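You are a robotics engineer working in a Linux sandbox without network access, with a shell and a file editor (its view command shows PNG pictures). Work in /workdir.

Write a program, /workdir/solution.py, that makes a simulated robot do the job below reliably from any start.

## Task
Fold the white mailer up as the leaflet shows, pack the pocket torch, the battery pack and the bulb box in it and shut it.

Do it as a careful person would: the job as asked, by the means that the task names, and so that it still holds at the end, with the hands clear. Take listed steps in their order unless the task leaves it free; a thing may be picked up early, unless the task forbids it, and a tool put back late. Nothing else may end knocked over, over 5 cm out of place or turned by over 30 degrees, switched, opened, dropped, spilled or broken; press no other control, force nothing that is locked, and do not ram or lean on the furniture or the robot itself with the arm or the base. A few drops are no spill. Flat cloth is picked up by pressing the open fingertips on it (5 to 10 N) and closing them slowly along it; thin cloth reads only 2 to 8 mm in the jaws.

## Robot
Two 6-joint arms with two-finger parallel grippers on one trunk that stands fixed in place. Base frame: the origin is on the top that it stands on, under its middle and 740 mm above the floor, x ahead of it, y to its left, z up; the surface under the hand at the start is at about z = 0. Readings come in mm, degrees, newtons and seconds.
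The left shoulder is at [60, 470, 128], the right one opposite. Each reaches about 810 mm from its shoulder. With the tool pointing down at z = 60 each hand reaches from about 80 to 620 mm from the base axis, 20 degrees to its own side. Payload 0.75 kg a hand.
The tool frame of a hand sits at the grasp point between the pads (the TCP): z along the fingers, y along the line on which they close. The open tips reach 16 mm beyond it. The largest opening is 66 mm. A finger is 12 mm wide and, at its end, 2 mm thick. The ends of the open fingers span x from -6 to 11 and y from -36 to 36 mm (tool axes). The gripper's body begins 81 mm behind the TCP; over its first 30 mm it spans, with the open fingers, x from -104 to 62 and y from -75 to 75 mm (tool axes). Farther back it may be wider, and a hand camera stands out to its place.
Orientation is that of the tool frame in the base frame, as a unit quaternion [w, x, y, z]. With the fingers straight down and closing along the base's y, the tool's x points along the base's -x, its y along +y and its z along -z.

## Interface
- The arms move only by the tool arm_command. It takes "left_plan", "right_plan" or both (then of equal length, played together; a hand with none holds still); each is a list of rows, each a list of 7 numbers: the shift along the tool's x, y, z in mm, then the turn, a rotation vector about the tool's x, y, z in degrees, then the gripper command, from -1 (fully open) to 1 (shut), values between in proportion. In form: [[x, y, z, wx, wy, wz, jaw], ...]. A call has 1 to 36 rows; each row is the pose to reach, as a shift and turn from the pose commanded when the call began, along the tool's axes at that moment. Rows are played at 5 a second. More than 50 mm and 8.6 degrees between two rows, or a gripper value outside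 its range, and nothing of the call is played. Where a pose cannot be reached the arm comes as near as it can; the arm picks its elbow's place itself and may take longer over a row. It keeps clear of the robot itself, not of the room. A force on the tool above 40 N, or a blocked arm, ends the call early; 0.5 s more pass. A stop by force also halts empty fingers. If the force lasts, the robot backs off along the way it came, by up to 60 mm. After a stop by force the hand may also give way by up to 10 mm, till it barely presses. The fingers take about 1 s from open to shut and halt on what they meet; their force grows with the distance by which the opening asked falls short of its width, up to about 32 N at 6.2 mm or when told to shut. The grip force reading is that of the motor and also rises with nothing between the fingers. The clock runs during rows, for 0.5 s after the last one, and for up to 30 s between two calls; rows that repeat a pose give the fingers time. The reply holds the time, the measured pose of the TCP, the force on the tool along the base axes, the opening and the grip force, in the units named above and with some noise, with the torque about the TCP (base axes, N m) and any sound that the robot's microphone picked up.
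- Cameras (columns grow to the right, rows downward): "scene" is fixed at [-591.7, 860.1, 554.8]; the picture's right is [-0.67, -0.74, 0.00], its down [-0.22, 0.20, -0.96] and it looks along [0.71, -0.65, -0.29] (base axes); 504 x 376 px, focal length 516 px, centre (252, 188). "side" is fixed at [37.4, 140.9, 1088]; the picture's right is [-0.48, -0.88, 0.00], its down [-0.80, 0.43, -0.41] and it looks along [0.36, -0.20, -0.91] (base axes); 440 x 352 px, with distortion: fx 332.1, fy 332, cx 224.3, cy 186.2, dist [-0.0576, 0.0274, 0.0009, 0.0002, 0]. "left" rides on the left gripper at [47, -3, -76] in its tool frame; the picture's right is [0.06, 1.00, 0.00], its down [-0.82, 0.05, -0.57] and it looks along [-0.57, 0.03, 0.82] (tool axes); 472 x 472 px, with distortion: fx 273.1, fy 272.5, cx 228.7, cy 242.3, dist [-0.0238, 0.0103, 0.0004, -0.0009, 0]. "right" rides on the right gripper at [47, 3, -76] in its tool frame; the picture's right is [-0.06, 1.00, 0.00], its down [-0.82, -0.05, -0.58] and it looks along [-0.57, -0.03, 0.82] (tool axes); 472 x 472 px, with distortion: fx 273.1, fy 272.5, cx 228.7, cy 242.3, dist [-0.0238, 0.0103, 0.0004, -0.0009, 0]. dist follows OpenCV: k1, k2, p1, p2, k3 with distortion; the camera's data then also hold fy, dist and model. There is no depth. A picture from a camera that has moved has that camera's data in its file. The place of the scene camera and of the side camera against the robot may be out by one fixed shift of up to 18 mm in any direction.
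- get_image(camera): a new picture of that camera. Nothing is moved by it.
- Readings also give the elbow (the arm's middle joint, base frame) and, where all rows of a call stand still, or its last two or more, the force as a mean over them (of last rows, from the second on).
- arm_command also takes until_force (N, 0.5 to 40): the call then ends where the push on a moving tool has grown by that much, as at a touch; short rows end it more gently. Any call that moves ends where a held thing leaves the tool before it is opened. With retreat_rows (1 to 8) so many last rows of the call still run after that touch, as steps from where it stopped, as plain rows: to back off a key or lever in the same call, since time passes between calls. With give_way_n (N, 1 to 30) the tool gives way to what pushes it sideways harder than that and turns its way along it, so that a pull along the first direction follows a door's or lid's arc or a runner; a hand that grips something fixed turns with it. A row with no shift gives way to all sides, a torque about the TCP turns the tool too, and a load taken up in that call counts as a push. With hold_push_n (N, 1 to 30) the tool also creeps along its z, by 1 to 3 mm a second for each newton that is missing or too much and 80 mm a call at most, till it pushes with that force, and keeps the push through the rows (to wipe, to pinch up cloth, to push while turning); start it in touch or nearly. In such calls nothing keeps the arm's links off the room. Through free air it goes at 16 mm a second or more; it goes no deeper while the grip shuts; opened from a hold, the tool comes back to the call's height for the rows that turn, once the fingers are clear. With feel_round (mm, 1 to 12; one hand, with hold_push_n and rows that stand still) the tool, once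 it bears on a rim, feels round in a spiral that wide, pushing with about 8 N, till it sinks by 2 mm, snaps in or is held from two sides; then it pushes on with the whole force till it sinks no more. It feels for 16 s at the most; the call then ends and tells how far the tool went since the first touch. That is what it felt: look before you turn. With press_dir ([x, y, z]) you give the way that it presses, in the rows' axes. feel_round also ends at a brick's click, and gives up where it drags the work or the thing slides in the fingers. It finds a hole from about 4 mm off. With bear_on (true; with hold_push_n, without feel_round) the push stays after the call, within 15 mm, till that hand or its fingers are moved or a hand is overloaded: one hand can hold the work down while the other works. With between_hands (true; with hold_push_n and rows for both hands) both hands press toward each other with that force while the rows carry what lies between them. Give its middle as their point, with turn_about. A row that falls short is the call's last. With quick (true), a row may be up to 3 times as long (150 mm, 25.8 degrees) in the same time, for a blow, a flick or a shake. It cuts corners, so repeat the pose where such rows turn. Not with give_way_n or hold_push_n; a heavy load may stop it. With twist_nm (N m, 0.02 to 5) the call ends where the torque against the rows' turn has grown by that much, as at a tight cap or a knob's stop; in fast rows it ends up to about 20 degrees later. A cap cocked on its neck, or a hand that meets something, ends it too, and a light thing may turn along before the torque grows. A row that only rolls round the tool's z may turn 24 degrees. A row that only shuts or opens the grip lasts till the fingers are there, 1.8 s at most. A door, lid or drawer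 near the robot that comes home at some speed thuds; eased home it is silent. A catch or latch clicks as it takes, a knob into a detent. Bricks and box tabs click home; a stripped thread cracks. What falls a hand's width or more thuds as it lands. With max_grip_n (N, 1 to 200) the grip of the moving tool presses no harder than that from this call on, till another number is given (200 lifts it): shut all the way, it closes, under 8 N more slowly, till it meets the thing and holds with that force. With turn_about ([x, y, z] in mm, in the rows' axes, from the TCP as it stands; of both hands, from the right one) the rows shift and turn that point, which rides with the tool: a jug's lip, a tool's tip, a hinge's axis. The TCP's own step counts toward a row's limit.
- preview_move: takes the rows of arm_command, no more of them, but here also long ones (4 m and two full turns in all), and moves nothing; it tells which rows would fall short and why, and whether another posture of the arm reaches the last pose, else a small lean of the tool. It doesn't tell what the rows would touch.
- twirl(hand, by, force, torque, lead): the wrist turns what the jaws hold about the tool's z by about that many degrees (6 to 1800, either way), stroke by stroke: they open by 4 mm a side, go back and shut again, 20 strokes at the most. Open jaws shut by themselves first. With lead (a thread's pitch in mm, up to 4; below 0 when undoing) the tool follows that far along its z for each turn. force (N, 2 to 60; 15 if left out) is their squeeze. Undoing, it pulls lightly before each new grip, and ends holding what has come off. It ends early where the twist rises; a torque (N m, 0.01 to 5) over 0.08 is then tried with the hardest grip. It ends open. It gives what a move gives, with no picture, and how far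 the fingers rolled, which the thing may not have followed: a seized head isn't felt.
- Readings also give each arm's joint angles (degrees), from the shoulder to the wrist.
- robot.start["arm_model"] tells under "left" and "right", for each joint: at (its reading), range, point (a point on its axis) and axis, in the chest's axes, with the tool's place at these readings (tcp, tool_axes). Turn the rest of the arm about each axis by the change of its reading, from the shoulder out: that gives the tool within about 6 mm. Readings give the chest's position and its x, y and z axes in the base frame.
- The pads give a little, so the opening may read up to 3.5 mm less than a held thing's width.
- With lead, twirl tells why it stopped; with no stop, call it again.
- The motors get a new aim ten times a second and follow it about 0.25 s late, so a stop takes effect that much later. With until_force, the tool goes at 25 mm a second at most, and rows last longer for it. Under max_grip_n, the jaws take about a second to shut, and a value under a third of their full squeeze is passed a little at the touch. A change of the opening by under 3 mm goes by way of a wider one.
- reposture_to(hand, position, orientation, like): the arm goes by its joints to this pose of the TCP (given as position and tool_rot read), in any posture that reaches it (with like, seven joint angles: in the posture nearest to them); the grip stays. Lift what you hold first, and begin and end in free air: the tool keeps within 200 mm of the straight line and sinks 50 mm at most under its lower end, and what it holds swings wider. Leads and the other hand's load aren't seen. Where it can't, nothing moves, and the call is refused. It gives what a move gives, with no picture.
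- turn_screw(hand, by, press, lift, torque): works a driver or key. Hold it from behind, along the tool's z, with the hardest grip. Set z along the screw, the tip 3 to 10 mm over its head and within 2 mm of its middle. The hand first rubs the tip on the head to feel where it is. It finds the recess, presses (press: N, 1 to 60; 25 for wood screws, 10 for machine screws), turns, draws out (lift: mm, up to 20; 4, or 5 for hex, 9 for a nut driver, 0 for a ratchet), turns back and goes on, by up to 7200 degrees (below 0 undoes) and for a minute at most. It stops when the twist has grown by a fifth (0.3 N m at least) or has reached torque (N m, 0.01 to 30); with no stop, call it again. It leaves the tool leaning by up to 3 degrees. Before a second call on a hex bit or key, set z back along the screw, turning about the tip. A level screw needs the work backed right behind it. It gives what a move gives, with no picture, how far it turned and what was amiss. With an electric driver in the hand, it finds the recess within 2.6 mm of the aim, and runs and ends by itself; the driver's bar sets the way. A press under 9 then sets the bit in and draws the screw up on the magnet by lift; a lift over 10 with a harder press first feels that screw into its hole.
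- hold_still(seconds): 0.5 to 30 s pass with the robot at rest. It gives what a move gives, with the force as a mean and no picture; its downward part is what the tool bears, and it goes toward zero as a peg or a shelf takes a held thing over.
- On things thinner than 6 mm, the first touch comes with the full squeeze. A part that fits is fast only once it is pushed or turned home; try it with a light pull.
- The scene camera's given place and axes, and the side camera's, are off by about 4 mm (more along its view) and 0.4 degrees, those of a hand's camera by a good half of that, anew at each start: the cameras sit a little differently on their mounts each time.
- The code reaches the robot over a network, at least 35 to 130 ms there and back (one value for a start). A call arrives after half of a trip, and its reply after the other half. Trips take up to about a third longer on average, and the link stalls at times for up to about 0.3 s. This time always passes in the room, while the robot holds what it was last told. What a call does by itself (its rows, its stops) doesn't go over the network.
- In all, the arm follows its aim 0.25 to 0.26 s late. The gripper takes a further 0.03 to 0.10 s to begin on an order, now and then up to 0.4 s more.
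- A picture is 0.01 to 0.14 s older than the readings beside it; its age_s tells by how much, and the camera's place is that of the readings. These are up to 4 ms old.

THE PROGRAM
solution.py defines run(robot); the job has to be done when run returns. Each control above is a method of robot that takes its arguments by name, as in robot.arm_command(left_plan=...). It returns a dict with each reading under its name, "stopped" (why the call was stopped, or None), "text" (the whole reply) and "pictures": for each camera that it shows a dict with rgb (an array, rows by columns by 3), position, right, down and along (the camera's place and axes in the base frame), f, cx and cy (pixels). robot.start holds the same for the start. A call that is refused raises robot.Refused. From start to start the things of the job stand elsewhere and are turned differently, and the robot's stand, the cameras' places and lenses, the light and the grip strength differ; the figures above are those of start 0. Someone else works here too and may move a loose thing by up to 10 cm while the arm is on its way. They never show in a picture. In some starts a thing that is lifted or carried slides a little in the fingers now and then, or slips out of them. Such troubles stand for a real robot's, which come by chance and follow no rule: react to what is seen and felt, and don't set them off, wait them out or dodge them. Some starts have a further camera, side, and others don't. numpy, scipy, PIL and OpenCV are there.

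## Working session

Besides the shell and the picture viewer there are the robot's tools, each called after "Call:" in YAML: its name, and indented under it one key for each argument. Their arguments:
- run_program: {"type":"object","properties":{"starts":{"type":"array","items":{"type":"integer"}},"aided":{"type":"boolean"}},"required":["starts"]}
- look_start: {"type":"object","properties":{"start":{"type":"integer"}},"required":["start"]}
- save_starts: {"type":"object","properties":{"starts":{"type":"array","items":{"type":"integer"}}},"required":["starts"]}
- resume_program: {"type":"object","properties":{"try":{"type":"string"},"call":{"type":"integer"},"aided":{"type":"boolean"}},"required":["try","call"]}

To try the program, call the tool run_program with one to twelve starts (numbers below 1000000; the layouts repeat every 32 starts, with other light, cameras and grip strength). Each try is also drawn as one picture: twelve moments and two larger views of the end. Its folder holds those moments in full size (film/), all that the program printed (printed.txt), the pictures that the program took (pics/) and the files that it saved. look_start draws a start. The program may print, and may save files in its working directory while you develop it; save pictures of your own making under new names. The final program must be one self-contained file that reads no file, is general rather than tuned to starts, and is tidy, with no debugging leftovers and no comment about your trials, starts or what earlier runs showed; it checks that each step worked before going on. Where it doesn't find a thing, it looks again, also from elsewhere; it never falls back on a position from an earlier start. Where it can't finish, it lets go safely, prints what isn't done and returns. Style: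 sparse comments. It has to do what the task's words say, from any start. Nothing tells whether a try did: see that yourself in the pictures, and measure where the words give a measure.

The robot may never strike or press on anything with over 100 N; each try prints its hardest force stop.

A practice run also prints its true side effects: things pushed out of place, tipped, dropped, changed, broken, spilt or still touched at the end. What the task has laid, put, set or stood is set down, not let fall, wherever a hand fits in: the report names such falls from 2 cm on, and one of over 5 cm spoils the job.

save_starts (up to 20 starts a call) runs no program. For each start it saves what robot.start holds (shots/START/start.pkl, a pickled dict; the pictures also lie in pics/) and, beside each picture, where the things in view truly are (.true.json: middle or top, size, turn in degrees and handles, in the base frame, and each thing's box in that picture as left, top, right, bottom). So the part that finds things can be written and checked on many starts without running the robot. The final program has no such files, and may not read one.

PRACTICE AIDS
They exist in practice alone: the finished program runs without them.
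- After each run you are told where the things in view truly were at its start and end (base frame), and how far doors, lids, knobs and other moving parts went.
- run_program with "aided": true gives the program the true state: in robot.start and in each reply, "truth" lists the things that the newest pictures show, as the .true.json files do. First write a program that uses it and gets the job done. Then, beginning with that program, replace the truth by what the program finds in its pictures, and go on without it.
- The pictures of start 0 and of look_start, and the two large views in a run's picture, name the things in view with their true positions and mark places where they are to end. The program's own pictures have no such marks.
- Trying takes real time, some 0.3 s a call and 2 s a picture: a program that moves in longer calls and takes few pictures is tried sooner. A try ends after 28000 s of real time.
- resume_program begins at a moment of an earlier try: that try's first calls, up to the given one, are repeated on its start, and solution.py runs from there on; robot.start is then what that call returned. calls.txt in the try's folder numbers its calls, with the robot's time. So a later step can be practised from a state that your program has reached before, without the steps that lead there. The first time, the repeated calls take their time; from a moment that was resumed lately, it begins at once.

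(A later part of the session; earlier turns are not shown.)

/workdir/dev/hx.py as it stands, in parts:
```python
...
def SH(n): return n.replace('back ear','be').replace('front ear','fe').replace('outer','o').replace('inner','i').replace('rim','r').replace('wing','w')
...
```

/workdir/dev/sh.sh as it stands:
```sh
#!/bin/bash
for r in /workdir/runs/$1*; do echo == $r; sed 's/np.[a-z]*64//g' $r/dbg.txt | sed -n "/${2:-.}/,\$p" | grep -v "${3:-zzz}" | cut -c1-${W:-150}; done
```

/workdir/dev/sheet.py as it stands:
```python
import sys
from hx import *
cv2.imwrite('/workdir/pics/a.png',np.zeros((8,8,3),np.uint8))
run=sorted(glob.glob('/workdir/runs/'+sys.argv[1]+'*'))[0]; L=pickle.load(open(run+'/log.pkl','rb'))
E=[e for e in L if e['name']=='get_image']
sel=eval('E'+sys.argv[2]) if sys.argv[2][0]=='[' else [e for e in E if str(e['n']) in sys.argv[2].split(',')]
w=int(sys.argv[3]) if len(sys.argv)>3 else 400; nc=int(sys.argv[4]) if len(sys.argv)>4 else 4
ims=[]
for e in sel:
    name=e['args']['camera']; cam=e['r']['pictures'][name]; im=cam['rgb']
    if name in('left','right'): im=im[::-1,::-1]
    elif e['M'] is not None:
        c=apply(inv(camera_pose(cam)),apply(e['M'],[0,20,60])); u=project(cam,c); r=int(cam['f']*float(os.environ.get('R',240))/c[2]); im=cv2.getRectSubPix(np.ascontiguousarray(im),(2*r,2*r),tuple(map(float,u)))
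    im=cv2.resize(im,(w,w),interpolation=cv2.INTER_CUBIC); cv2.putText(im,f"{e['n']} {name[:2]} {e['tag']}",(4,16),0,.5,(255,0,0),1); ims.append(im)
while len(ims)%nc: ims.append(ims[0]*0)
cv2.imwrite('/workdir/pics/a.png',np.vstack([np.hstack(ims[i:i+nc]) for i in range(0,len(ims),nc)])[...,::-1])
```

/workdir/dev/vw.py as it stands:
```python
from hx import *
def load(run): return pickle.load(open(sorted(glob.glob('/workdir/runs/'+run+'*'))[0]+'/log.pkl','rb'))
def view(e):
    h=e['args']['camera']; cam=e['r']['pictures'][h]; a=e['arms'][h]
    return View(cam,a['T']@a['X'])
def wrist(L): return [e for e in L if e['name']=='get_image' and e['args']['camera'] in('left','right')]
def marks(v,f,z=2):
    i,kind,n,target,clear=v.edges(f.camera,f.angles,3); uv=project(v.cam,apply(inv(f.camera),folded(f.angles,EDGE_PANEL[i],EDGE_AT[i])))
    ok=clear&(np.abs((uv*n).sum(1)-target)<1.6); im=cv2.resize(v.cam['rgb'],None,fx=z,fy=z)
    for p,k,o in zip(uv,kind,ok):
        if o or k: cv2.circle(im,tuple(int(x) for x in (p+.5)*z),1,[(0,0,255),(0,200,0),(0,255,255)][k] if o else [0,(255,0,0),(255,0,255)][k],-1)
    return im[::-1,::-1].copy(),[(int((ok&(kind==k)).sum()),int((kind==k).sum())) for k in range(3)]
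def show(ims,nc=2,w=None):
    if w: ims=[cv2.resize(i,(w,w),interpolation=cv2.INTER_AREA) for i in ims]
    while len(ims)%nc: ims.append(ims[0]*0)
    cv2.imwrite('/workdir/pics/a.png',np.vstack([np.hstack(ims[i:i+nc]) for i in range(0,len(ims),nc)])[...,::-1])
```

Call:
run_program:
  starts: [131,132,133,134,135,138]
  aided: true

```text
start 131: the program ran to its end; ended at 1279 s after 806 calls; force stops 3, the hardest at 40 N; side effects: none; picture: runs/058_start131/film.png
truly, at the start (base frame, mm): white mailer middle [207.0, -201.0, 2.0], turned -90.0 degrees; pocket torch middle [383.0, 174.0, 9.0], turned 20.0 degrees; white mailer inside top [211.0, -201.0, 3.0], turned -90.0 degrees; battery pack middle [245.0, -477.0, 8.0], turned 49.0 degrees; bulb box middle [545.0, -406.0, 8.0], turned 41.0 degrees; lens disc middle [408.0, 435.0, 9.0], turned -90.0 degrees; reflector cup middle [328.0, 435.0, 12.0], turned -90.0 degrees; driver block middle [503.0, 440.0, 13.0], turned -90.0 degrees; lens disc middle [408.0, 360.0, 9.0], turned -90.0 degrees; alloy thumb nut middle [483.0, 380.0, 9.0], turned 90.0 degrees; reflector cup middle [328.0, 360.0, 12.0], turned -90.0 degrees; lamp module middle [258.0, 435.0, 8.0], turned -90.0 degrees; lamp module middle [258.0, 360.0, 8.0], turned -90.0 degrees; lens disc middle [408.0, 285.0, 9.0], turned -90.0 degrees; alloy thumb nut middle [533.0, 335.0, 9.0], turned 90.0 degrees; reflector cup middle [328.0, 285.0, 12.0], turned -90.0 degrees
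truly, at the end (base frame, mm): white mailer middle [342.0, 43.0, 2.0], turned 92.0 degrees; pocket torch middle [314.0, 52.0, 12.0], turned 93.0 degrees; white mailer inside top [338.0, 43.0, 3.0], turned 92.0 degrees; battery pack middle [363.0, 67.0, 11.0], turned 87.0 degrees; bulb box middle [357.0, 3.0, 11.0], turned -178.0 degrees; reflector cup middle [328.0, 360.0, 12.0], turned -90.0 degrees; lens disc middle [408.0, 360.0, 9.0], turned -90.0 degrees; reflector cup middle [328.0, 435.0, 12.0], turned -90.0 degrees; reflector cup middle [328.0, 285.0, 12.0], turned -90.0 degrees; lens disc middle [408.0, 435.0, 9.0], turned -90.0 degrees; lamp module middle [258.0, 360.0, 8.0], turned -90.0 degrees; lens disc middle [408.0, 285.0, 9.0], turned -90.0 degrees; lamp module middle [258.0, 435.0, 8.0], turned -90.0 degrees; lamp module middle [258.0, 285.0, 8.0], turned -90.0 degrees; alloy thumb nut middle [483.0, 380.0, 9.0], turned 90.0 degrees; driver block middle [503.0, 440.0, 13.0], turned -90.0 degrees
truly, parts that move: white mailer back wall turns from 90 (shut) to 0 (open) degrees: -0 at the start, -0.1 to 144.5 on the way, 91.2 at the end; white mailer right back ear turns from 90 (shut) to 0 (open) degrees: 0 at the start, -18.6 to 150.1 on the way, 89.5 at the end; white mailer right outer wall turns from 90 (shut) to 0 (open) degrees: -0 at the start, -0.2 to 90.4 on the way, 89.6 at the end; white mailer right wall top turns from 90 (shut) to 0 (open) degrees: 0 at the start, -0.7 to 98.1 on the way, 82.3 at the end; white mailer lid turns from 90 (shut) to 0 (open) degrees: -0 at the start, -10.5 to 91.4 on the way, 91.4 at the end; white mailer front wall turns from 90 (shut) to 0 (open) degrees: 0 at the start, 0 to 147.5 on the way, 87.9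 at the end; white mailer right lid wing turns from 90 (shut) to 0 (open) degrees: 0 at the start, 0 to 165.2 on the way, 95.1 at the end; white mailer left back ear turns from 90 (shut) to 0 (open) degrees: 0 at the start, -18.6 to 155.2 on the way, 89.5 at the end
At laying the blank ready: stopped in row 3 (right hand): the force on the tool passed its limit at 40 N (the readings are from after the stop); the commanded pose is now the measured one
At laying the blank ready: stopped in row 4 (right hand): the force on the tool passed its limit at 40 N (the readings are from after the stop); the commanded pose is now the measured one
At laying the blank ready: stopped in row 4 (right hand): the force on the tool passed its limit at 40 N (the readings are from after the stop); the commanded pose is now the measured one
At laying the blank ready: the left hand cannot reach [ 280. -190.   37.]
At shutting: the right hand cannot reach [366.  52.  77.]
At shutting: the lid does not stay shut
The mailer is folded, packed and shut.

start 132: the program ran to its end; ended at 1281 s after 829 calls; force stops 0; side effects: none; picture: runs/058_start132/film.png
truly, at the start (base frame, mm): white mailer middle [267.0, -99.0, 2.0], turned 158.0 degrees; pocket torch middle [302.0, 99.0, 9.0], turned -64.0 degrees; white mailer inside top [266.0, -102.0, 3.0], turned 158.0 degrees; battery pack middle [489.0, -372.0, 8.0], turned 115.0 degrees; bulb box middle [314.0, -453.0, 8.0], turned -19.0 degrees; white mailer front wall middle [299.0, -21.0, 2.0], turned to 0.0 degrees (shut 90.0, open 0.0); white mailer right front ear middle [198.0, 18.0, 2.0], turned to -0.0 degrees (shut 90.0, open 0.0); white mailer left front ear middle [398.0, -62.0, 2.0], turned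 to -0.0 degrees (shut 90.0, open 0.0); white mailer right outer wall middle [156.0, -54.0, 2.0], turned to -0.0 degrees (shut 90.0, open 0.0); white mailer right wall top middle [124.0, -41.0, 2.0], turned to 0.0 degrees (shut 90.0, open 0.0); white mailer left outer wall middle [379.0, -144.0, 2.0], turned to -0.0 degrees (shut 90.0, open 0.0); white mailer back wall middle [236.0, -177.0, 2.0], turned to -0.0 degrees (shut 90.0, open 0.0); white mailer right inner wall middle [92.0, -28.0, 2.0], turned to 0.0 degrees (shut 90.0, open 0.0); white mailer right back ear middle [136.0, -135.0, 2.0], turned to 0.0 degrees (shut 90.0, open 0.0); white mailer left wall top middle [411.0, -157.0, 2.0], turned to 0.0 degrees (shut 90.0, open 0.0); white mailer left back ear middle [337.0, -216.0, 2.0], turned to 0.0 degrees (shut 90.0, open 0.0)
truly, at the end (base frame, mm): white mailer middle [352.0, 44.0, 2.0], turned 105.0 degrees; pocket torch middle [324.0, 55.0, 12.0], turned -75.0 degrees; battery pack middle [353.0, 70.0, 11.0], turned -74.0 degrees; bulb box middle [377.0, 10.0, 11.0], turned 16.0 degrees; reflector cup middle [328.0, 360.0, 12.0], turned -90.0 degrees; reflector cup middle [328.0, 435.0, 12.0], turned -90.0 degrees; lens disc middle [408.0, 360.0, 9.0], turned -90.0 degrees; lens disc middle [408.0, 435.0, 9.0], turned -90.0 degrees; lamp module middle [258.0, 360.0, 8.0], turned -90.0 degrees; reflector cup middle [328.0, 285.0, 12.0], turned -90.0 degrees; lamp module middle [258.0, 435.0, 8.0], turned -90.0 degrees; lens disc middle [408.0, 285.0, 9.0], turned -90.0 degrees; lamp module middle [258.0, 285.0, 8.0], turned -90.0 degrees; alloy thumb nut middle [483.0, 380.0, 9.0], turned 90.0 degrees; driver block middle [503.0, 440.0, 13.0],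 turned -90.0 degrees; switch cap middle [488.0, 285.0, 8.0], turned -90.0 degrees
truly, parts that move: white mailer front wall turns from 90 (shut) to 0 (open) degrees: 0 at the start, 0 to 148.5 on the way, 82.2 at the end; white mailer right front ear turns from 90 (shut) to 0 (open) degrees: -0 at the start, -34.2 to 155.6 on the way, 89.5 at the end; white mailer left front ear turns from 90 (shut) to 0 (open) degrees: -0 at the start, -34.2 to 155 on the way, 89.9 at the end; white mailer right outer wall turns from 90 (shut) to 0 (open) degrees: -0 at the start, -0.1 to 90.4 on the way, 89.6 at the end; white mailer right wall top turns from 90 (shut) to 0 (open) degrees: 0 at the start, -0.5 to 93.9 on the way, 82.7 at the end; white mailer left outer wall turns from 90 (shut) to 0 (open) degrees: -0 at the start, -0.5 to 90.4 on the way, 89.6 at the end; white mailer back wall turns from 90 (shut) to 0 (open) degrees: -0 at the start, -0 to 143.7 on the way, 91.2 at the end; white mailer right inner wall turns from 90 (shut) to 0 (open) degrees: 0 at the start, 0 to 101.9 on the way, 96.5 at the end
At the right ears: an ear does not stay in
At packing: the right hand cannot reach [ 483. -374.   74.]
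At shutting: the lid does not stay shut
At shutting: the lid does not stay shut
At shutting: the lid does not stay shut
At shutting: the right hand has no way to work at [398.  49.  71.]
At shutting: the right hand has no way to work at [399.  50.  71.]
Not done: shutting

start 133: the program ran to its end; ended at 1163 s after 707 calls; force stops 0; side effects: none; picture: runs/058_start133/film.png
truly, at the start (base frame, mm): white mailer middle [331.0, -125.0, 2.0], turned 117.0 degrees; pocket torch middle [503.0, 155.0, 9.0], turned 72.0 degrees; white mailer inside top [327.0, -127.0, 3.0], turned 117.0 degrees; battery pack middle [312.0, -394.0, 8.0], turned 18.0 degrees; bulb box middle [198.0, -427.0, 8.0], turned 177.0 degrees; white mailer right outer wall middle [276.0, -18.0, 2.0], turned to -0.0 degrees (shut 90.0, open 0.0); white mailer right wall top middle [260.0, 13.0, 2.0], turned to 0.0 degrees (shut 90.0, open 0.0); white mailer right inner wall middle [244.0, 43.0, 2.0], turned to 0.0 degrees (shut 90.0, open 0.0); white mailer right front ear middle [355.0, 9.0, 2.0], turned to -0.0 degrees (shut 90.0, open 0.0); white mailer right back ear middle [208.0, -67.0, 2.0], turned to 0.0 degrees (shut 90.0, open 0.0); white mailer front wall middle [405.0, -87.0, 2.0], turned to 0.0 degrees (shut 90.0, open 0.0); white mailer back wall middle [256.0, -164.0, 2.0], turned to -0.0 degrees (shut 90.0, open 0.0); white mailer right lid wing middle [137.0, -112.0, 2.0], turned to 0.0 degrees (shut 90.0, open 0.0); white mailer lid middle [183.0, -201.0, 2.0], turned to -0.0 degrees (shut 90.0, open 0.0); white mailer left front ear middle [453.0, -183.0, 2.0], turned to -0.0 degrees (shut 90.0, open 0.0); white mailer left outer wall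 middle [386.0, -232.0, 2.0], turned to -0.0 degrees (shut 90.0, open 0.0)
truly, at the end (base frame, mm): white mailer middle [364.0, 15.0, 2.0], turned 69.0 degrees; pocket torch middle [336.0, 36.0, 12.0], turned 71.0 degrees; battery pack middle [383.0, 38.0, 11.0], turned 70.0 degrees; bulb box middle [361.0, -29.0, 11.0], turned 159.0 degrees; reflector cup middle [328.0, 360.0, 12.0], turned -90.0 degrees; reflector cup middle [328.0, 435.0, 12.0], turned -90.0 degrees; lens disc middle [408.0, 360.0, 9.0], turned -90.0 degrees; lamp module middle [258.0, 360.0, 8.0], turned -90.0 degrees; reflector cup middle [328.0, 285.0, 12.0], turned -90.0 degrees; lens disc middle [408.0, 435.0, 9.0], turned -90.0 degrees; lens disc middle [408.0, 285.0, 9.0], turned -90.0 degrees; lamp module middle [258.0, 285.0, 8.0], turned -90.0 degrees; alloy thumb nut middle [483.0, 380.0, 9.0], turned 90.0 degrees; driver block middle [503.0, 440.0, 13.0], turned -90.0 degrees; switch cap middle [488.0, 285.0, 8.0], turned -90.0 degrees; alloy thumb nut middle [533.0, 335.0, 9.0], turned 90.0 degrees
truly, parts that move: white mailer right outer wall turns from 90 (shut) to 0 (open) degrees: -0 at the start, -0.2 to 90.4 on the way, 89.6 at the end; white mailer right wall top turns from 90 (shut) to 0 (open) degrees: 0 at the start, -0.6 to 96.8 on the way, 80.8 at the end; white mailer right inner wall turns from 90 (shut) to 0 (open) degrees: 0 at the start, 0 to 109 on the way, 98.4 at the end; white mailer right front ear turns from 90 (shut) to 0 (open) degrees: -0 at the start, -27.9 to 153.1 on the way, 89.5 at the end; white mailer right back ear turns from 90 (shut) to 0 (open) degrees: 0 at the start, -20 to 142.5 on the way, 89.5 at the end; white mailer front wall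 turns from 90 (shut) to 0 (open) degrees: 0 at the start, 0 to 146.9 on the way, 89.1 at the end; white mailer back wall turns from 90 (shut) to 0 (open) degrees: -0 at the start, -0 to 145 on the way, 91.2 at the end; white mailer right lid wing turns from 90 (shut) to 0 (open) degrees: 0 at the start, 0 to 163.9 on the way, 95.4 at the end
At shutting: the lid does not stay shut
The mailer is folded, packed and shut.

start 134: the program ran to its end; ended at 1361 s after 900 calls; force stops 3, the hardest at 45 N; side effects: none; picture: runs/058_start134/film.png
truly, at the start (base frame, mm): white mailer middle [283.0, -142.0, 2.0], turned -79.0 degrees; pocket torch middle [173.0, 201.0, 9.0], turned -17.0 degrees; white mailer inside top [287.0, -141.0, 3.0], turned -79.0 degrees; battery pack middle [424.0, -415.0, 8.0], turned 139.0 degrees; bulb box middle [293.0, -469.0, 8.0], turned 157.0 degrees; lens disc middle [408.0, 435.0, 9.0], turned -90.0 degrees; reflector cup middle [328.0, 435.0, 12.0], turned -90.0 degrees; driver block middle [503.0, 440.0, 13.0], turned -90.0 degrees; lens disc middle [408.0, 360.0, 9.0], turned -90.0 degrees; alloy thumb nut middle [483.0, 380.0, 9.0], turned 90.0 degrees; reflector cup middle [328.0, 360.0, 12.0], turned -90.0 degrees; lamp module middle [258.0, 435.0, 8.0], turned -90.0 degrees; white mailer right inner wall middle [319.0, -328.0, 2.0], turned to 0.0 degrees (shut 90.0, open 0.0); lamp module middle [258.0, 360.0, 8.0], turned -90.0 degrees; white mailer right wall top middle [312.0, -294.0, 2.0], turned to 0.0 degrees (shut 90.0, open 0.0); lens disc middle [408.0, 285.0, 9.0], turned -90.0 degrees
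truly, at the end (base frame, mm): white mailer middle [335.0, 31.0, 2.0], turned 72.0 degrees; pocket torch middle [307.0, 57.0, 12.0], turned 71.0 degrees; white mailer inside top [331.0, 32.0, 3.0], turned 72.0 degrees; battery pack middle [349.0, 53.0, 11.0], turned 72.0 degrees; bulb box middle [334.0, -15.0, 11.0], turned 163.0 degrees; reflector cup middle [328.0, 360.0, 12.0], turned -90.0 degrees; reflector cup middle [328.0, 435.0, 12.0], turned -90.0 degrees; lens disc middle [408.0, 360.0, 9.0], turned -90.0 degrees; lens disc middle [408.0, 435.0, 9.0], turned -90.0 degrees; lamp module middle [258.0, 360.0, 8.0], turned -90.0 degrees; lamp module middle [258.0, 435.0, 8.0], turned -90.0 degrees; reflector cup middle [328.0, 285.0, 12.0], turned -90.0 degrees; lens disc middle [408.0, 285.0, 9.0], turned -90.0 degrees; lamp module middle [258.0, 285.0, 8.0], turned -90.0 degrees; alloy thumb nut middle [483.0, 380.0, 9.0], turned 90.0 degrees; driver block middle [503.0, 440.0, 13.0], turned -90.0 degrees
truly, parts that move: white mailer right inner wall turns from 90 (shut) to 0 (open) degrees: 0 at the start, 0 to 99.7 on the way, 98.7 at the end; white mailer right wall top turns from 90 (shut) to 0 (open) degrees: 0 at the start, -0.6 to 92 on the way, 80.6 at the end; white mailer right outer wall turns from 90 (shut) to 0 (open) degrees: -0 at the start, -0.1 to 90.4 on the way, 89.6 at the end; white mailer front wall turns from 90 (shut) to 0 (open) degrees: 0 at the start, 0 to 147.6 on the way, 87.8 at the end; white mailer right front ear turns from 90 (shut) to 0 (open) degrees: -0 at the start, -30.4 to 151.9 on the way, 89.5 at the end; white mailer back wall turns from 90 (shut) to 0 (open) degrees: -0 at the start, -0.1 to 145 on the way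, 91.2 at the end; white mailer right back ear turns from 90 (shut) to 0 (open) degrees: 0 at the start, -19.9 to 141.9 on the way, 89.5 at the end; white mailer left outer wall turns from 90 (shut) to 0 (open) degrees: -0 at the start, -0.1 to 90.4 on the way, 89.6 at the end
At laying the blank ready: stopped in row 4 (right hand): the force on the tool passed its limit at 41 N (the readings are from after the stop); the commanded pose is now the measured one
At laying the blank ready: stopped in row 3 (right hand): the force on the tool passed its limit at 45 N (the readings are from after the stop); the commanded pose is now the measured one
At laying the blank ready: stopped in row 4 (right hand): the force on the tool passed its limit at 42 N (the readings are from after the stop); the commanded pose is now the measured one
At shutting: the lid does not stay shut
The mailer is folded, packed and shut.

start 135: the program ran to its end; ended at 1353 s after 850 calls; force stops 0; side effects: none; picture: runs/058_start135/film.png
truly, at the start (base frame, mm): white mailer middle [253.0, -169.0, 2.0], turned -102.0 degrees; pocket torch middle [201.0, 99.0, 9.0], turned -114.0 degrees; white mailer inside top [257.0, -170.0, 3.0], turned -102.0 degrees; battery pack middle [318.0, -445.0, 8.0], turned 100.0 degrees; bulb box middle [538.0, -445.0, 8.0], turned -146.0 degrees; white mailer left wall top middle [285.0, -17.0, 2.0], turned to 0.0 degrees (shut 90.0, open 0.0); white mailer left inner wall middle [292.0, 16.0, 2.0], turned to 0.0 degrees (shut 90.0, open 0.0); white mailer left outer wall middle [278.0, -51.0, 2.0], turned to -0.0 degrees (shut 90.0, open 0.0); white mailer left back ear middle [356.0, -80.0, 2.0], turned to 0.0 degrees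 (shut 90.0, open 0.0); white mailer left front ear middle [195.0, -46.0, 2.0], turned to -0.0 degrees (shut 90.0, open 0.0); white mailer left lid wing middle [437.0, -105.0, 2.0], turned to 0.0 degrees (shut 90.0, open 0.0); white mailer front wall middle [172.0, -152.0, 2.0], turned to 0.0 degrees (shut 90.0, open 0.0); white mailer back wall middle [336.0, -186.0, 2.0], turned to -0.0 degrees (shut 90.0, open 0.0); white mailer lid middle [416.0, -203.0, 2.0], turned to -0.0 degrees (shut 90.0, open 0.0); reflector cup middle [328.0, 285.0, 12.0], turned -90.0 degrees; lamp module middle [258.0, 285.0, 8.0], turned -90.0 degrees
truly, at the end (base frame, mm): white mailer middle [439.0, -240.0, 2.0], turned 10.0 degrees; pocket torch middle [420.0, -205.0, 12.0], turned -173.0 degrees; battery pack middle [446.0, -251.0, 11.0], turned 6.0 degrees; bulb box middle [378.0, -279.0, 11.0], turned 100.0 degrees; white mailer left lid wing middle [362.0, -235.0, 109.0], turned to 95.2 degrees (shut 90.0, open 0.0); white mailer tuck flap middle [438.0, -238.0, 162.0], turned to 81.7 degrees (shut 90.0, open 0.0); white mailer left wall top middle [355.0, -254.0, 65.0], turned to 81.5 degrees (shut 90.0, open 0.0); white mailer left front ear middle [360.0, -285.0, 33.0], turned to 89.4 degrees (shut 90.0, open 0.0); white mailer left outer wall middle [351.0, -255.0, 33.0], turned to 89.6 degrees (shut 90.0, open 0.0); white mailer left inner wall middle [358.0, -253.0, 35.0], turned to 97.7 degrees (shut 90.0, open 0.0); white mailer front wall middle [448.0, -294.0, 33.0], turned to 85.6 degrees (shut 90.0, open 0.0); white mailer lid middle [432.0, -200.0, 114.0], turned to 11.3 degrees (shut 90.0, open 0.0); white mailer left back ear middle [350.0, -226.0, 31.0],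 turned to 89.5 degrees (shut 90.0, open 0.0); white mailer back wall middle [430.0, -188.0, 33.0], turned to 91.1 degrees (shut 90.0, open 0.0); white mailer right lid wing middle [525.0, -201.0, 111.0], turned to 49.5 degrees (shut 90.0, open 0.0); white mailer right wall top middle [523.0, -225.0, 65.0], turned to 89.4 degrees (shut 90.0, open 0.0)
truly, parts that move: white mailer left wall top turns from 90 (shut) to 0 (open) degrees: 0 at the start, -0.4 to 97.9 on the way, 81.5 at the end; white mailer left inner wall turns from 90 (shut) to 0 (open) degrees: 0 at the start, 0 to 110.9 on the way, 97.7 at the end; white mailer left outer wall turns from 90 (shut) to 0 (open) degrees: -0 at the start, -0.1 to 90.4 on the way, 89.6 at the end; white mailer left back ear turns from 90 (shut) to 0 (open) degrees: 0 at the start, -19.4 to 150.4 on the way, 89.5 at the end; white mailer left front ear turns from 90 (shut) to 0 (open) degrees: -0 at the start, -28 to 157.4 on the way, 89.4 at the end; white mailer left lid wing turns from 90 (shut) to 0 (open) degrees: 0 at the start, 0 to 166.9 on the way, 95.2 at the end; white mailer front wall turns from 90 (shut) to 0 (open) degrees: 0 at the start, 0 to 147.1 on the way, 85.6 at the end; white mailer back wall turns from 90 (shut) to 0 (open) degrees: -0 at the start, -0 to 144.8 on the way, 91.1 at the end
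At shutting: the lid does not stay shut
At shutting: the lid does not stay shut
At shutting: the lid does not stay shut
At shutting: the lid does not stay shut
At shutting: the lid does not stay shut
Not done: shutting

start 138: the program ran to its end; ended at 1195 s after 773 calls; force stops 3, the hardest at 42 N; side effects: none; picture: runs/058_start138/film.png
truly, at the start (base frame, mm): white mailer middle [280.0, -187.0, 2.0], turned -37.0 degrees; pocket torch middle [350.0, 129.0, 9.0], turned 81.0 degrees; white mailer inside top [283.0, -184.0, 3.0], turned -37.0 degrees; battery pack middle [420.0, -399.0, 8.0], turned 4.0 degrees; bulb box middle [429.0, -521.0, 8.0], turned -23.0 degrees; lens disc middle [408.0, 435.0, 9.0], turned -90.0 degrees; reflector cup middle [328.0, 435.0, 12.0], turned -90.0 degrees; driver block middle [503.0, 440.0, 13.0], turned -90.0 degrees; lens disc middle [408.0, 360.0, 9.0], turned -90.0 degrees; alloy thumb nut middle [483.0, 380.0, 9.0], turned 90.0 degrees; reflector cup middle [328.0, 360.0, 12.0], turned -90.0 degrees; white mailer right front ear middle [318.0, -318.0, 2.0], turned to -0.0 degrees (shut 90.0, open 0.0); lamp module middle [258.0, 435.0, 8.0], turned -90.0 degrees; lamp module middle [258.0, 360.0, 8.0], turned -90.0 degrees; white mailer right wall top middle [404.0, -279.0, 2.0], turned to 0.0 degrees (shut 90.0, open 0.0); lens disc middle [408.0, 285.0, 9.0], turned -90.0 degrees
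truly, at the end (base frame, mm): white mailer middle [323.0, 33.0, 2.0], turned 84.0 degrees; pocket torch middle [295.0, 46.0, 12.0], turned 84.0 degrees; white mailer inside top [319.0, 33.0, 3.0], turned 84.0 degrees; battery pack middle [344.0, 54.0, 11.0], turned 80.0 degrees; bulb box middle [331.0, -6.0, 11.0], turned 172.0 degrees; reflector cup middle [328.0, 360.0, 12.0], turned -90.0 degrees; reflector cup middle [328.0, 435.0, 12.0], turned -90.0 degrees; lens disc middle [408.0, 360.0, 9.0], turned -90.0 degrees; lamp module middle [258.0, 360.0, 8.0], turned -90.0 degrees; reflector cup middle [328.0, 285.0, 12.0], turned -90.0 degrees; lens disc middle [408.0, 435.0, 9.0], turned -90.0 degrees; lamp module middle [258.0, 435.0, 8.0], turned -90.0 degrees; lens disc middle [408.0, 285.0, 9.0], turned -90.0 degrees; lamp module middle [258.0, 285.0, 8.0], turned -90.0 degrees; alloy thumb nut middle [483.0, 380.0, 9.0], turned 90.0 degrees; driver block middle [503.0, 440.0, 13.0], turned -90.0 degrees
truly, parts that move: white mailer right front ear turns from 90 (shut) to 0 (open) degrees: -0 at the start, -27.9 to 152 on the way, 89.4 at the end; white mailer right wall top turns from 90 (shut) to 0 (open) degrees: 0 at the start, -0.8 to 98.1 on the way, 82 at the end; white mailer front wall turns from 90 (shut) to 0 (open) degrees: 0 at the start, 0 to 146.6 on the way, 86 at the end; white mailer back wall turns from 90 (shut) to 0 (open) degrees: -0 at the start, -0.1 to 146.9 on the way, 91.2 at the end; white mailer right outer wall turns from 90 (shut) to 0 (open) degrees: -0 at the start, -0.1 to 90.4 on the way, 89.6 at the end; white mailer left front ear turns from 90 (shut) to 0 (open) degrees: -0 at the start, -27.9 to 154 on the way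, 89.4 at the end; white mailer left outer wall turns from 90 (shut) to 0 (open) degrees: -0 at the start, -0.1 to 90.4 on the way, 89.6 at the end; white mailer left wall top turns from 90 (shut) to 0 (open) degrees: 0 at the start, -0.4 to 98 on the way, 85.9 at the end
At laying the blank ready: stopped in row 3 (right hand): the force on the tool passed its limit at 42 N (the readings are from after the stop); the commanded pose is now the measured one
At laying the blank ready: stopped in row 4 (right hand): the force on the tool passed its limit at 41 N (the readings are from after the stop); the commanded pose is now the measured one
At laying the blank ready: stopped in row 4 (right hand): the force on the tool passed its limit at 40 N (the readings are from after the stop); the commanded pose is now the measured one
At shutting: the right hand cannot reach [365.  50.  76.]
The mailer is folded, packed and shut.
```

```bash
cd /workdir/dev; for s in 131 132 133; do W=110 sh sh.sh 058_start$s 'STEP shutting' 'zzzz' | head -26; done
```

```text
== /workdir/runs/058_start131
685 STEP shutting: M(-7,0,0) r(-75,-53,245) e(1,1,0) F(0,1,1) clock 1095
691 look 324 0.76 0.02 0.01 lid~-2 tuck~56: i+=97 M(-6,3,0)
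691 work [ 35  45 180] cost 18: M(-6,3,0)
697 look 66 0.74 0.00 0.17 : M(-4,-2,0)
698 propped: M(-5,-5,1) l(-2,61,33) e(-2,1,1) F(4,1,0)
698 work [  0 -90  30] cost 5: M(-5,-5,1)
703 look 56 0.57 0.00 0.11 : M(-15,7,-2)
704 shut 1 w31.2: lid=2 M(-15,7,-2) r(1,68,181) e(1,1,1) F(-7,3,-1)
705 shut 2 w39.9: back=85 lid=10 tuck=71 M(-14,-2,-5) r(3,35,170) e(3,3,6) F(-6,4,1)
706 shut 3 w43.1: back=87 lid=12 tuck=90 M(-14,-3,-5) r(3,26,155) e(2,1,6) F(3,0,5)
707 shut 4 w39.9: back=90 lid=19 tuck=103 M(-14,-3,-5) r(1,8,143) e(2,-2,12) F(-5,3,4)
708 shut 5 w37.8: lid=26 tuck=120 M(-14,-3,-5) r(-1,1,129) e(0,-2,13) F(-5,5,3)
709 shut 6 w39.2: lid=40 tuck=123 M(-13,-3,-5) r(-1,-11,113) e(0,-4,10) F(-6,4,4)
711 shut 7 w43.3: lid=48 tuck=120 M(-12,-1,-4) r(1,-15,101) e(0,-2,8) F(-7,5,1)
712 shut 8 w43.2: lid=54 M(-11,-1,-4) r(1,-19,93) e(1,-1,8) F(-8,7,1)
713 shut 9 w38.8: lid=62 tuck=125 M(-11,-2,-4) r(1,-22,86) e(1,0,8) F(-3,3,2)
715 shut 10 w39.9: lid=66 tuck=122 M(-10,0,-4) r(0,-23,80) e(1,1,9) F(-9,10,2)
716 TROUBLE the right hand cannot reach [366.  52.  77.]: M(-10,0,-4) r(0,-23,80) e(1,1,9) F(-9,10,2)
721 STEP shutting: lid=63 tuck=104 M(-10,8,-3) r(0,-26,76) e(1,-2,5) F(1,-1,2) clock 1148
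726 look 227 0.69 0.08 0.02 lid~28 tuck~58: M(-7,1,-1)
726 work [35 45  0] cost 4: M(-7,1,-1)
732 look 73 0.72 0.00 0.13 : M(-6,-3,-1)
733 propped: M(-6,-3,-1) l(-1,59,33) e(-1,-1,1) F(4,1,2)
733 work [  0 -90  30] cost 2: M(-6,-3,-1)
738 look 25 0.29 0.16 0.05 : M(-6,-3,-1)
== /workdir/runs/058_start132
674 STEP shutting: M(2,-1,0) r(-29,-84,249) e(0,-2,2) F(-5,6,-3) clock 1071
680 look 241 0.88 0.02 0.02 lid~2 tuck~55: M(2,1,0)
680 work [ 35  45 180] cost 13: M(2,1,0)
686 look 59 0.88 0.00 0.00 : M(-1,-2,0)
687 propped: M(-1,-5,1) l(0,61,32) e(0,1,0) F(5,2,3)
687 work [  0 -90  30] cost 6: M(-1,-5,1)
692 look 76 0.82 0.00 0.06 : M(4,-4,1)
693 shut 1 w31.1: M(4,-4,1) r(-2,63,182) e(-2,0,2) F(2,0,2)
694 shut 2 w40.0: back=85 lid=9 tuck=71 M(4,-5,1) r(0,34,168) e(0,1,4) F(-8,4,0)
695 shut 3 w43.3: tuck=90 M(6,-8,2) r(2,27,155) e(2,2,7) F(0,1,5)
696 shut 4 w41.2: back=90 lid=16 tuck=106 M(6,-8,2) r(1,11,142) e(2,1,11) F(-5,4,3)
697 shut 5 w37.8: back=91 lid=23 tuck=119 M(6,-8,2) r(2,1,130) e(3,1,15) F(-5,4,5)
698 shut 6 w40.5: lid=32 tuck=122 M(6,-8,2) r(2,-8,117) e(4,1,15) F(-5,4,5)
700 shut 7 w40.6: lid=44 M(5,-8,2) r(1,-17,105) e(4,0,14) F(-4,4,5)
701 shut 8 w40.0: lid=53 M(4,-8,2) r(0,-22,94) e(3,-1,14) F(-5,5,4)
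702 shut 9 w40.6: lid=61 M(3,-7,2) r(-1,-25,86) e(2,-2,13) F(-6,6,4)
704 shut 10 w40.3: lid=67 M(3,-7,2) r(-2,-26,78) e(0,-3,12) F(-4,4,2)
705 shut 11 w62.3: front=83 lid=58 tuck=107 M(6,-6,3) t2 r(3,-32,81) e(3,1,24) F(-10,8,11)
706 shut 12 w61.0: lid=63 tuck=104 M(9,-9,3) r(6,-33,78) e(7,7,24) F(4,-3,10)
707 shut 13 w61.3: lid=68 tuck=100 M(9,-11,4) r(7,-35,74) e(9,10,24) F(4,-3,10)
708 shut 14 w60.7: lid=77 tuck=97 M(9,-14,5) r(7,-37,70) e(11,12,23) F(6,-2,10)
709 shut 15 w60.7: M(9,-14,5) r(7,-37,69) e(11,12,26) F(-3,4,15)
711 above 12.3: lid=82 tuck=95 M(9,-15,5) t2 r(7,-40,68) e(11,10,25) F(-1,3,18)
716 shut done: lid=78 tuck=96 M(6,-18,5) l(332,-30,171) e(0,0,1) F(0,1,-3)
720 look 144 0.71 0.00 0.10 lid~65: lid=66 tuck=99 M(3,-2,1)
== /workdir/runs/058_start133
610 STEP shutting: M(0,-6,0) r(-83,-58,243) e(-2,-3,-4) F(1,-1,2) clock 1014
616 look 344 0.81 0.02 0.01 lid~-1 tuck~58: M(0,-5,0)
616 work [ 35  45 180] cost 13: M(0,-5,0)
622 look 64 0.89 0.00 0.00 : M(2,-3,0)
623 propped: M(2,-6,2) l(-1,61,31) e(-1,1,-1) F(4,2,2)
623 work [  0 -90  30] cost 5: M(2,-6,2)
628 look 72 0.73 0.00 0.06 : M(2,-8,2)
629 shut 1 w31.8: M(2,-9,2) r(-1,65,180) e(-1,0,1) F(2,1,2)
630 shut 2 w39.6: lid=8 tuck=72 M(2,-17,4) r(0,32,169) e(0,-1,5) F(-4,1,1)
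631 shut 3 w43.6: lid=10 tuck=90 M(2,-18,4) r(1,25,155) e(0,0,7) F(1,1,4)
632 shut 4 w41.0: back=88 lid=13 tuck=111 M(2,-18,4) r(2,11,142) e(2,-1,12) F(-5,3,2)
633 shut 5 w40.9: back=91 tuck=127 M(2,-19,5) r(2,2,127) e(3,0,12) F(-3,2,4)
634 shut 6 w38.4: lid=14 tuck=140 M(4,-27,5) r(2,-4,116) e(4,4,12) F(-4,4,3)
636 shut 7 w39.3: lid=8 tuck=135 M(4,-46,4) r(1,-13,101) e(4,5,9) F(-5,7,2)
637 shut 8 w41.2: lid=15 tuck=129 M(3,-50,4) r(-1,-22,94) e(3,4,9) F(-5,5,2)
638 shut 9 w40.6: lid=21 tuck=130 M(4,-51,4) r(0,-25,89) e(3,3,13) F(-7,7,4)
  639 !! stopped in row 2 (right hand): the held thing left the tool; the commanded pose is now the measured o
642 shut 10 w41.0: lid=24 M(4,-59,3) r(0,-29,84) e(3,-1,16) F(-4,6,5)
643 shut 11 w62.4: lid=37 tuck=87 M(2,-52,1) r(-2,-41,72) e(1,-5,16) F(-7,5,5)
644 shut 12 w63.2: lid=31 M(1,-52,1) r(-1,-41,77) e(-1,-4,23) F(3,-4,10)
645 shut 13 w64.1: lid=27 tuck=84 M(3,-54,-1) r(3,-42,80) e(2,-3,31) F(2,-5,14)
646 shut 14 w64.3: lid=22 M(3,-58,-4) r(6,-44,86) e(6,-1,40) F(-1,-3,19)
647 shut 15 w64.3: M(4,-59,-6) r(7,-46,85) e(7,-2,43) F(-4,-2,25)
649 above 28.9: lid=24 M(4,-58,-6) r(8,-46,85) e(7,-3,43) F(-7,2,28)
654 shut done: lid=20 tuck=82 M(2,-58,-6) l(334,-34,171) e(0,-1,1) F(-1,-1,-3)
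```

```bash
cd /workdir/dev; for s in 134 135 138; do W=110 sh sh.sh 058_start$s 'STEP shutting' 'zzzz' | head -26; done
```

```text
== /workdir/runs/058_start134
798 STEP shutting: M(5,1,1) r(-42,-22,273) e(1,1,2) F(-4,5,-2) clock 1216
804 look 313 0.77 0.01 0.01 lid~-3 tuck~57: M(5,1,0)
804 work [ 35  45 180] cost 29: M(5,1,0)
809 look 55 0.70 0.01 0.07 : M(4,0,0)
810 propped: M(4,-3,2) l(0,61,31) e(0,1,-1) F(5,2,2)
810 work [  0 -90  30] cost 15: M(4,-3,2)
815 look 56 0.58 0.00 0.11 : M(8,-1,3)
816 shut 1 w31.6: M(8,-1,3) r(-1,80,181) e(-1,0,3) F(0,0,3)
817 shut 2 w39.9: lid=7 tuck=72 M(9,-9,4) r(2,35,169) e(2,2,5) F(-4,3,1)
818 shut 3 w43.0: lid=10 tuck=90 M(9,-10,4) r(2,27,156) e(2,2,7) F(-2,1,3)
819 shut 4 w41.1: back=87 lid=15 tuck=107 M(9,-10,4) r(3,10,143) e(3,0,13) F(-5,4,2)
820 shut 5 w40.0: back=91 lid=11 tuck=133 M(9,-17,4) r(-1,1,124) e(1,0,9) F(-5,4,1)
  821 !! stopped in row 3 (right hand): the held thing left the tool; the commanded pose is now the measured o
823 shut 6 w40.0: lid=17 tuck=137 M(11,-19,4) r(2,-6,117) e(3,2,11) F(-6,5,4)
825 shut 7 w40.0: lid=27 tuck=140 M(11,-19,4) r(3,-13,106) e(5,4,13) F(-5,6,4)
826 shut 8 w40.3: lid=37 M(11,-19,4) r(3,-18,96) e(7,7,14) F(-5,6,4)
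827 shut 9 w40.4: lid=44 M(11,-19,4) r(3,-21,89) e(7,7,15) F(-4,6,5)
829 shut 10 w40.5: lid=50 M(11,-19,4) r(3,-23,84) e(8,7,16) F(-4,7,6)
830 shut 11 w62.6: tuck=108 M(12,-22,5) r(2,-33,76) e(7,8,18) F(-8,10,8)
831 shut 12 w64.7: lid=45 tuck=105 M(12,-23,5) r(2,-34,80) e(7,10,25) F(4,-4,10)
832 shut 13 w63.7: lid=40 tuck=114 M(16,-37,5) r(6,-39,78) e(9,8,27) F(3,-3,12)
833 shut 14 w63.9: lid=35 tuck=118 M(17,-41,5) r(6,-39,79) e(10,10,33) F(0,0,15)
834 shut 15 w64.4: M(17,-41,5) r(7,-39,79) e(10,9,36) F(-8,4,22)
836 above 22.5: M(17,-41,4) r(7,-40,78) e(10,9,35) F(-2,1,27)
  837 !! stopped in row 3 (right hand): the held thing left the tool; the commanded pose is now the measured o
== /workdir/runs/058_start135
623 STEP shutting: M(3,-6,0) r(-77,-58,244) e(-1,-1,1) F(0,0,2) clock 1021
629 look 323 0.63 0.02 0.05 lid~-4 tuck~59: M(3,-2,0)
629 work [ 20  45 180] cost 13: M(3,-2,0)
635 look 73 0.75 0.00 0.02 : M(0,-6,0)
636 propped: M(0,-6,1) l(-1,61,33) e(-1,1,1) F(4,2,3)
636 work [  0 -90  30] cost 5: M(0,-6,1)
641 look 62 0.66 0.00 0.08 : M(-3,-2,-1)
642 shut 1 w32.8: M(-3,-2,-1) r(-1,64,179) e(-1,1,0) F(-1,1,2)
643 shut 2 w40.0: lid=9 tuck=74 M(-1,-9,-1) r(2,35,167) e(2,2,3) F(-5,2,1)
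644 shut 3 w43.5: back=85 lid=12 tuck=91 M(0,-11,-1) r(2,27,154) e(2,1,6) F(-1,2,4)
645 shut 4 w39.8: back=88 lid=18 tuck=104 M(0,-11,-1) r(2,10,143) e(3,-1,12) F(-5,4,4)
646 shut 5 w40.3: i+=95 lid=21 tuck=121 M(0,-12,0) r(3,6,130) e(5,5,15) F(-5,5,7)
647 shut 6 w40.6: i+=91 r+=88 tuck=132 w+=62 M(1,-17,0) r(6,0,120) e(10,11,18) F(-4,7,8)
649 shut 7 w40.6: back=91 tuck=139 w+=59 M(-1,-33,2) r(2,-14,105) e(8,8,13) F(-5,6,4)
650 shut 8 w40.9: tuck=134 M(-1,-41,2) r(2,-19,96) e(8,9,13) F(-7,9,4)
651 shut 9 w40.9: tuck=129 M(-3,-54,3) r(0,-25,86) e(6,6,10) F(-6,10,4)
653 shut 10 w41.4: tuck=132 w+=57 M(-1,-57,2) r(2,-23,87) e(8,8,17) F(-8,10,7)
654 shut 11 w63.2: tuck=102 w+=55 M(0,-59,1) r(2,-34,81) e(7,7,23) F(-8,9,12)
655 shut 12 w63.0: tuck=96 M(-2,-61,0) r(2,-44,81) e(6,0,26) F(8,-8,12)
656 shut 13 w63.5: lid=17 M(-3,-63,-2) r(2,-46,84) e(4,-3,34) F(1,-6,18)
657 shut 14 w64.2: lid=10 M(-3,-64,-3) r(3,-46,90) e(4,-2,44) F(-1,-3,24)
658 shut 15 w64.4: M(-2,-64,-3) r(4,-46,90) e(4,-2,48) F(-7,0,31)
660 above 34.1: M(-2,-65,-4) r(5,-47,90) e(5,-3,48) F(-9,3,35)
665 shut done: M(-2,-65,-4) l(324,-39,171) e(0,0,1) F(0,0,-2)
669 look 110 0.35 0.00 0.43 lid~49: lid=15 tuck=122 M(-73,-34,-28)
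== /workdir/runs/058_start138
688 STEP shutting: M(0,4,0) r(-88,-54,255) e(-2,-2,2) F(-3,3,-1) clock 1077
694 look 332 0.75 0.02 0.01 lid~-0 tuck~57: i+=97 M(2,8,0)
694 work [ 35  45 180] cost 19: M(2,8,0)
700 look 68 0.83 0.00 0.06 : M(1,7,0)
701 propped: M(1,1,2) l(1,59,32) e(1,-1,0) F(5,2,2)
701 work [  0 -90  30] cost 5: M(1,1,2)
706 look 62 0.67 0.00 0.10 : M(-2,9,-1)
707 shut 1 w31.7: M(-2,9,-1) r(-1,66,181) e(-1,0,2) F(-1,2,1)
708 shut 2 w39.8: back=86 lid=9 tuck=70 M(-1,5,-1) r(2,34,169) e(2,1,5) F(-5,4,0)
709 shut 3 w43.4: lid=12 tuck=90 M(-1,5,-1) r(2,26,154) e(2,1,5) F(-4,2,3)
710 shut 4 w41.1: back=91 lid=17 tuck=103 M(-1,5,-1) r(2,10,142) e(3,-1,10) F(-4,2,4)
711 shut 5 w41.1: lid=26 tuck=112 M(-1,4,-1) r(2,-1,129) e(3,-3,12) F(-1,3,3)
712 shut 6 w38.6: lid=34 tuck=124 M(-1,2,-1) r(0,-8,116) e(3,-1,12) F(-1,2,4)
714 shut 7 w40.2: lid=45 M(-1,2,-1) r(0,-16,103) e(2,-1,11) F(-6,6,2)
715 shut 8 w39.9: lid=53 M(-1,2,-1) r(0,-20,94) e(1,0,12) F(-7,7,2)
716 shut 9 w40.7: lid=60 M(-1,2,-1) r(0,-24,85) e(1,-1,11) F(-9,8,2)
718 shut 10 w40.7: lid=66 M(-1,2,-1) r(-1,-25,78) e(0,-1,10) F(-8,8,2)
719 TROUBLE the right hand cannot reach [365.  50.  76.]: M(-1,2,-1) r(-1,-25,78) e(0,-1,10) F(-8,8,2)
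724 STEP shutting: lid=61 tuck=105 M(0,9,-1) r(-1,-26,77) e(0,-2,8) F(2,-3,3) clock 1125
729 look 268 0.74 0.00 0.03 lid~32 tuck~52: lid=29 tuck=54 M(0,7,1)
729 work [ 0 45  0] cost 2: M(0,7,1)
734 look 87 0.68 0.00 0.22 : M(0,5,1)
735 propped: M(0,5,1) l(0,60,31) e(0,0,0) F(5,1,2)
735 work [  0 -90  30] cost 1: M(0,5,1)
740 look 95 0.83 0.00 0.13 : M(-4,7,1)
```

```bash
cd /workdir/dev; grep -h 'wing over\|wing done' ../runs/058*/dbg.txt | cut -c1-70; W=130 sh sh.sh 058_start135 'STEP the left wing' | head -30 | grep -v work; python3 - <<'E'
from vw import *
L=load('058_start135')
for e in L:
    if 640<=e['n']<=648: print(e['n'],{SH(k):e['ta'][k] for k in ('wing+','wing-','lid','back','rim+','inner+')})
print([ (e['n'],e['tag']) for e in L if e['name']=='get_image' and 620<e['n']<670])
E
R=170 python3 sheet.py 058_start135 '629,641,649,653' 500 4
```

```text
604 wing over: w+=165 M(-10,-3,0) l(36,57,120) e(1,-2,1) F(4,2,1)
608 wing done: lid=-1 w+=96 M(-10,-3,0) l(124,76,135) e(-1,1,1) F(-4,-
675 wing over: w-=164 M(-6,1,-1) r(-35,63,120) e(0,0,1) F(-4,2,1)
679 wing done: lid=-1 w-=95 M(-6,1,-1) r(-124,78,134) e(0,0,1) F(3,-3,
593 wing over: lid=2 w+=165 M(4,-1,1) l(37,59,117) e(2,-2,-2) F(5,4,2)
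597 wing done: lid=-0 w+=96 M(5,-1,1) l(124,75,135) e(0,-1,1) F(-4,-3,
665 wing over: w-=163 M(4,-2,0) t1 r(-36,60,118) e(-1,-2,-1) F(-6,4,1)
669 wing done: w-=96 M(4,-3,0) r(-123,78,133) e(1,0,0) F(5,-3,-3)
530 wing over: w+=160 M(-3,-9,0) l(36,51,121) e(1,-1,1) F(3,3,1)
534 wing done: w+=96 M(-3,-9,0) l(123,66,138) e(-1,0,4) F(-4,-2,-4)
600 wing over: w-=162 M(2,-4,0) r(-36,62,118) e(-1,-2,-1) F(-4,2,1)
604 wing done: w-=94 M(2,-4,-1) r(-124,80,133) e(0,0,0) F(4,-2,-3)
718 wing over: lid=-1 w+=160 M(2,-1,0) l(36,59,117) e(1,-3,-2) F(6,2,1
722 wing done: w+=96 M(2,-1,0) l(122,76,137) e(-2,0,4) F(-5,-1,-3)
789 wing over: w-=161 M(8,5,0) r(-35,72,117) e(-1,-2,0) F(-4,2,0)
793 wing done: w-=95 M(8,4,1) r(-125,90,128) e(-1,-1,-1) F(3,-3,-4)
542 wing over: front=86 lid=13 w+=99 M(-23,-11,10) t2 l(39,45,123) e(5
546 wing done: lid=-0 w+=64 M(-7,-11,2) l(123,67,135) e(0,-1,1) F(-3,-
613 wing over: w-=160 M(3,-2,-2) r(-35,64,122) e(0,0,3) F(-5,3,2)
617 wing done: lid=2 w-=96 M(2,-3,-2) r(-124,82,134) e(0,1,2) F(4,-3,-
607 wing over: w+=164 M(0,6,1) l(37,56,118) e(2,-1,-1) F(3,3,2)
611 wing done: w+=95 M(0,5,1) l(123,72,136) e(-1,0,2) F(-5,-2,-3)
679 wing over: lid=-1 w-=159 M(4,4,0) r(-36,61,121) e(-1,-3,2) F(-4,3,
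683 wing done: w-=96 M(4,5,0) r(-126,79,136) e(-2,-1,3) F(5,-2,-2)
506 STEP the left wing: M(1,-3,-1) r(0,-5,183) e(0,-1,-3) F(7,-7,1) clock 825
508 look 200 0.79 0.02 0.03 : M(0,-3,-1)
513 look 76 0.66 0.03 0.21 : M(1,-3,-1)
515 seized 8.4: M(1,-3,-1) r(-85,-16,44) e(0,2,-1) F(4,-4,-1)
517 carried: M(0,-3,0) r(-85,-17,45) e(-1,1,0) F(-7,6,0)
520 look 298 0.67 0.01 0.02 lid~-4 wing+~1: M(1,-5,0)
524 look 142 0.47 0.02 0.02 : M(-1,-5,2)
528 wing+ twisted 1.7: lid=-1 w+=84 M(2,-3,1) l(78,44,120) e(-1,0,-1) F(4,6,-2)
531 wing+ left: w+=43 M(2,-3,1) l(139,7,174) e(-1,1,0) F(-1,0,-4)
535 look 229 0.63 0.01 0.03 lid~-8 wing+~45: M(1,-7,0)
541 look 32 0.44 0.01 0.05 : M(1,-7,1)
542 wing over: front=86 lid=13 w+=99 M(-23,-11,10) t2 l(39,45,123) e(5,-7,4) F(17,6,6)
546 wing done: lid=-0 w+=64 M(-7,-11,2) l(123,67,135) e(0,-1,1) F(-3,-3,-4)
550 look 177 0.65 0.01 0.01 lid~-9 wing+~95: M(-2,-8,0)
550 STEP the tuck flap: M(-2,-8,0) l(65,39,278) e(-1,-1,1) F(4,0,-2) clock 898
557 look 164 0.56 0.02 0.14 : M(-2,2,-1)
563 look 35 0.38 0.08 0.06 : M(-2,2,-1)
565 seized 8.8: M(4,1,0) l(86,-16,42) e(1,2,-2) F(-5,-4,0)
567 carried: M(2,-1,0) l(84,-18,43) e(-1,0,-2) F(-7,-7,0)
569 look 165 0.53 0.02 0.05 lid~-3 tuck~17: M(2,1,1)
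575 look 141 0.51 0.02 0.08 : M(3,0,0)
580 tuck twisted 1.9: back=83 lid=-6 tuck=98 M(1,2,0) t1 r(0,76,164) e(0,-6,3) F(2,-1,3)
583 tuck left: lid=1 tuck=56 M(4,-3,1) t1 r(-55,-4,207) e(-1,-1,-1) F(0,0,-4)
587 look 148 0.60 0.02 0.14 lid~-3 tuck~59: M(2,-4,0) t1
640 {'w+': 64.0, 'w-': 96.4, 'lid': 1.4, 'back': 83.0, 'r+': 84.0, 'i+': 95.3}
641 {'w+': 64.0, 'w-': 96.4, 'lid': 1.4, 'back': 83.0, 'r+': 84.0, 'i+': 95.3}
642 {'w+': 64.0, 'w-': 96.4, 'lid': 1.5, 'back': 83.0, 'r+': 84.0, 'i+': 95.3}
643 {'w+': 64.0, 'w-': 96.4, 'lid': 9.0, 'back': 84.2, 'r+': 84.0, 'i+': 95.3}
644 {'w+': 64.0, 'w-': 96.4, 'lid': 11.6, 'back': 84.7, 'r+': 84.0, 'i+': 95.3}
645 {'w+': 64.0, 'w-': 96.4, 'lid': 17.7, 'back': 88.0, 'r+': 84.1, 'i+': 95.2}
646 {'w+': 63.5, 'w-': 95.5, 'lid': 20.8, 'back': 88.5, 'r+': 84.7, 'i+': 94.6}
647 {'w+': 62.0, 'w-': 95.5, 'lid': 22.0, 'back': 88.8, 'r+': 88.2, 'i+': 91.1}
648 {'w+': 59.4, 'w-': 95.5, 'lid': 19.7, 'back': 91.2, 'r+': 88.3, 'i+': 91.1}
[(623, 'wing done'), (629, 'STEP shutting'), (635, 'work [ 20  45 180] cost 13'), (641, 'work [  0 -90  30] cost 5'), (649, 'shut 7 w40.6'), (653, 'shut 10 w41.4'), (665, 'shut done'), (669, 'shut done')]
```

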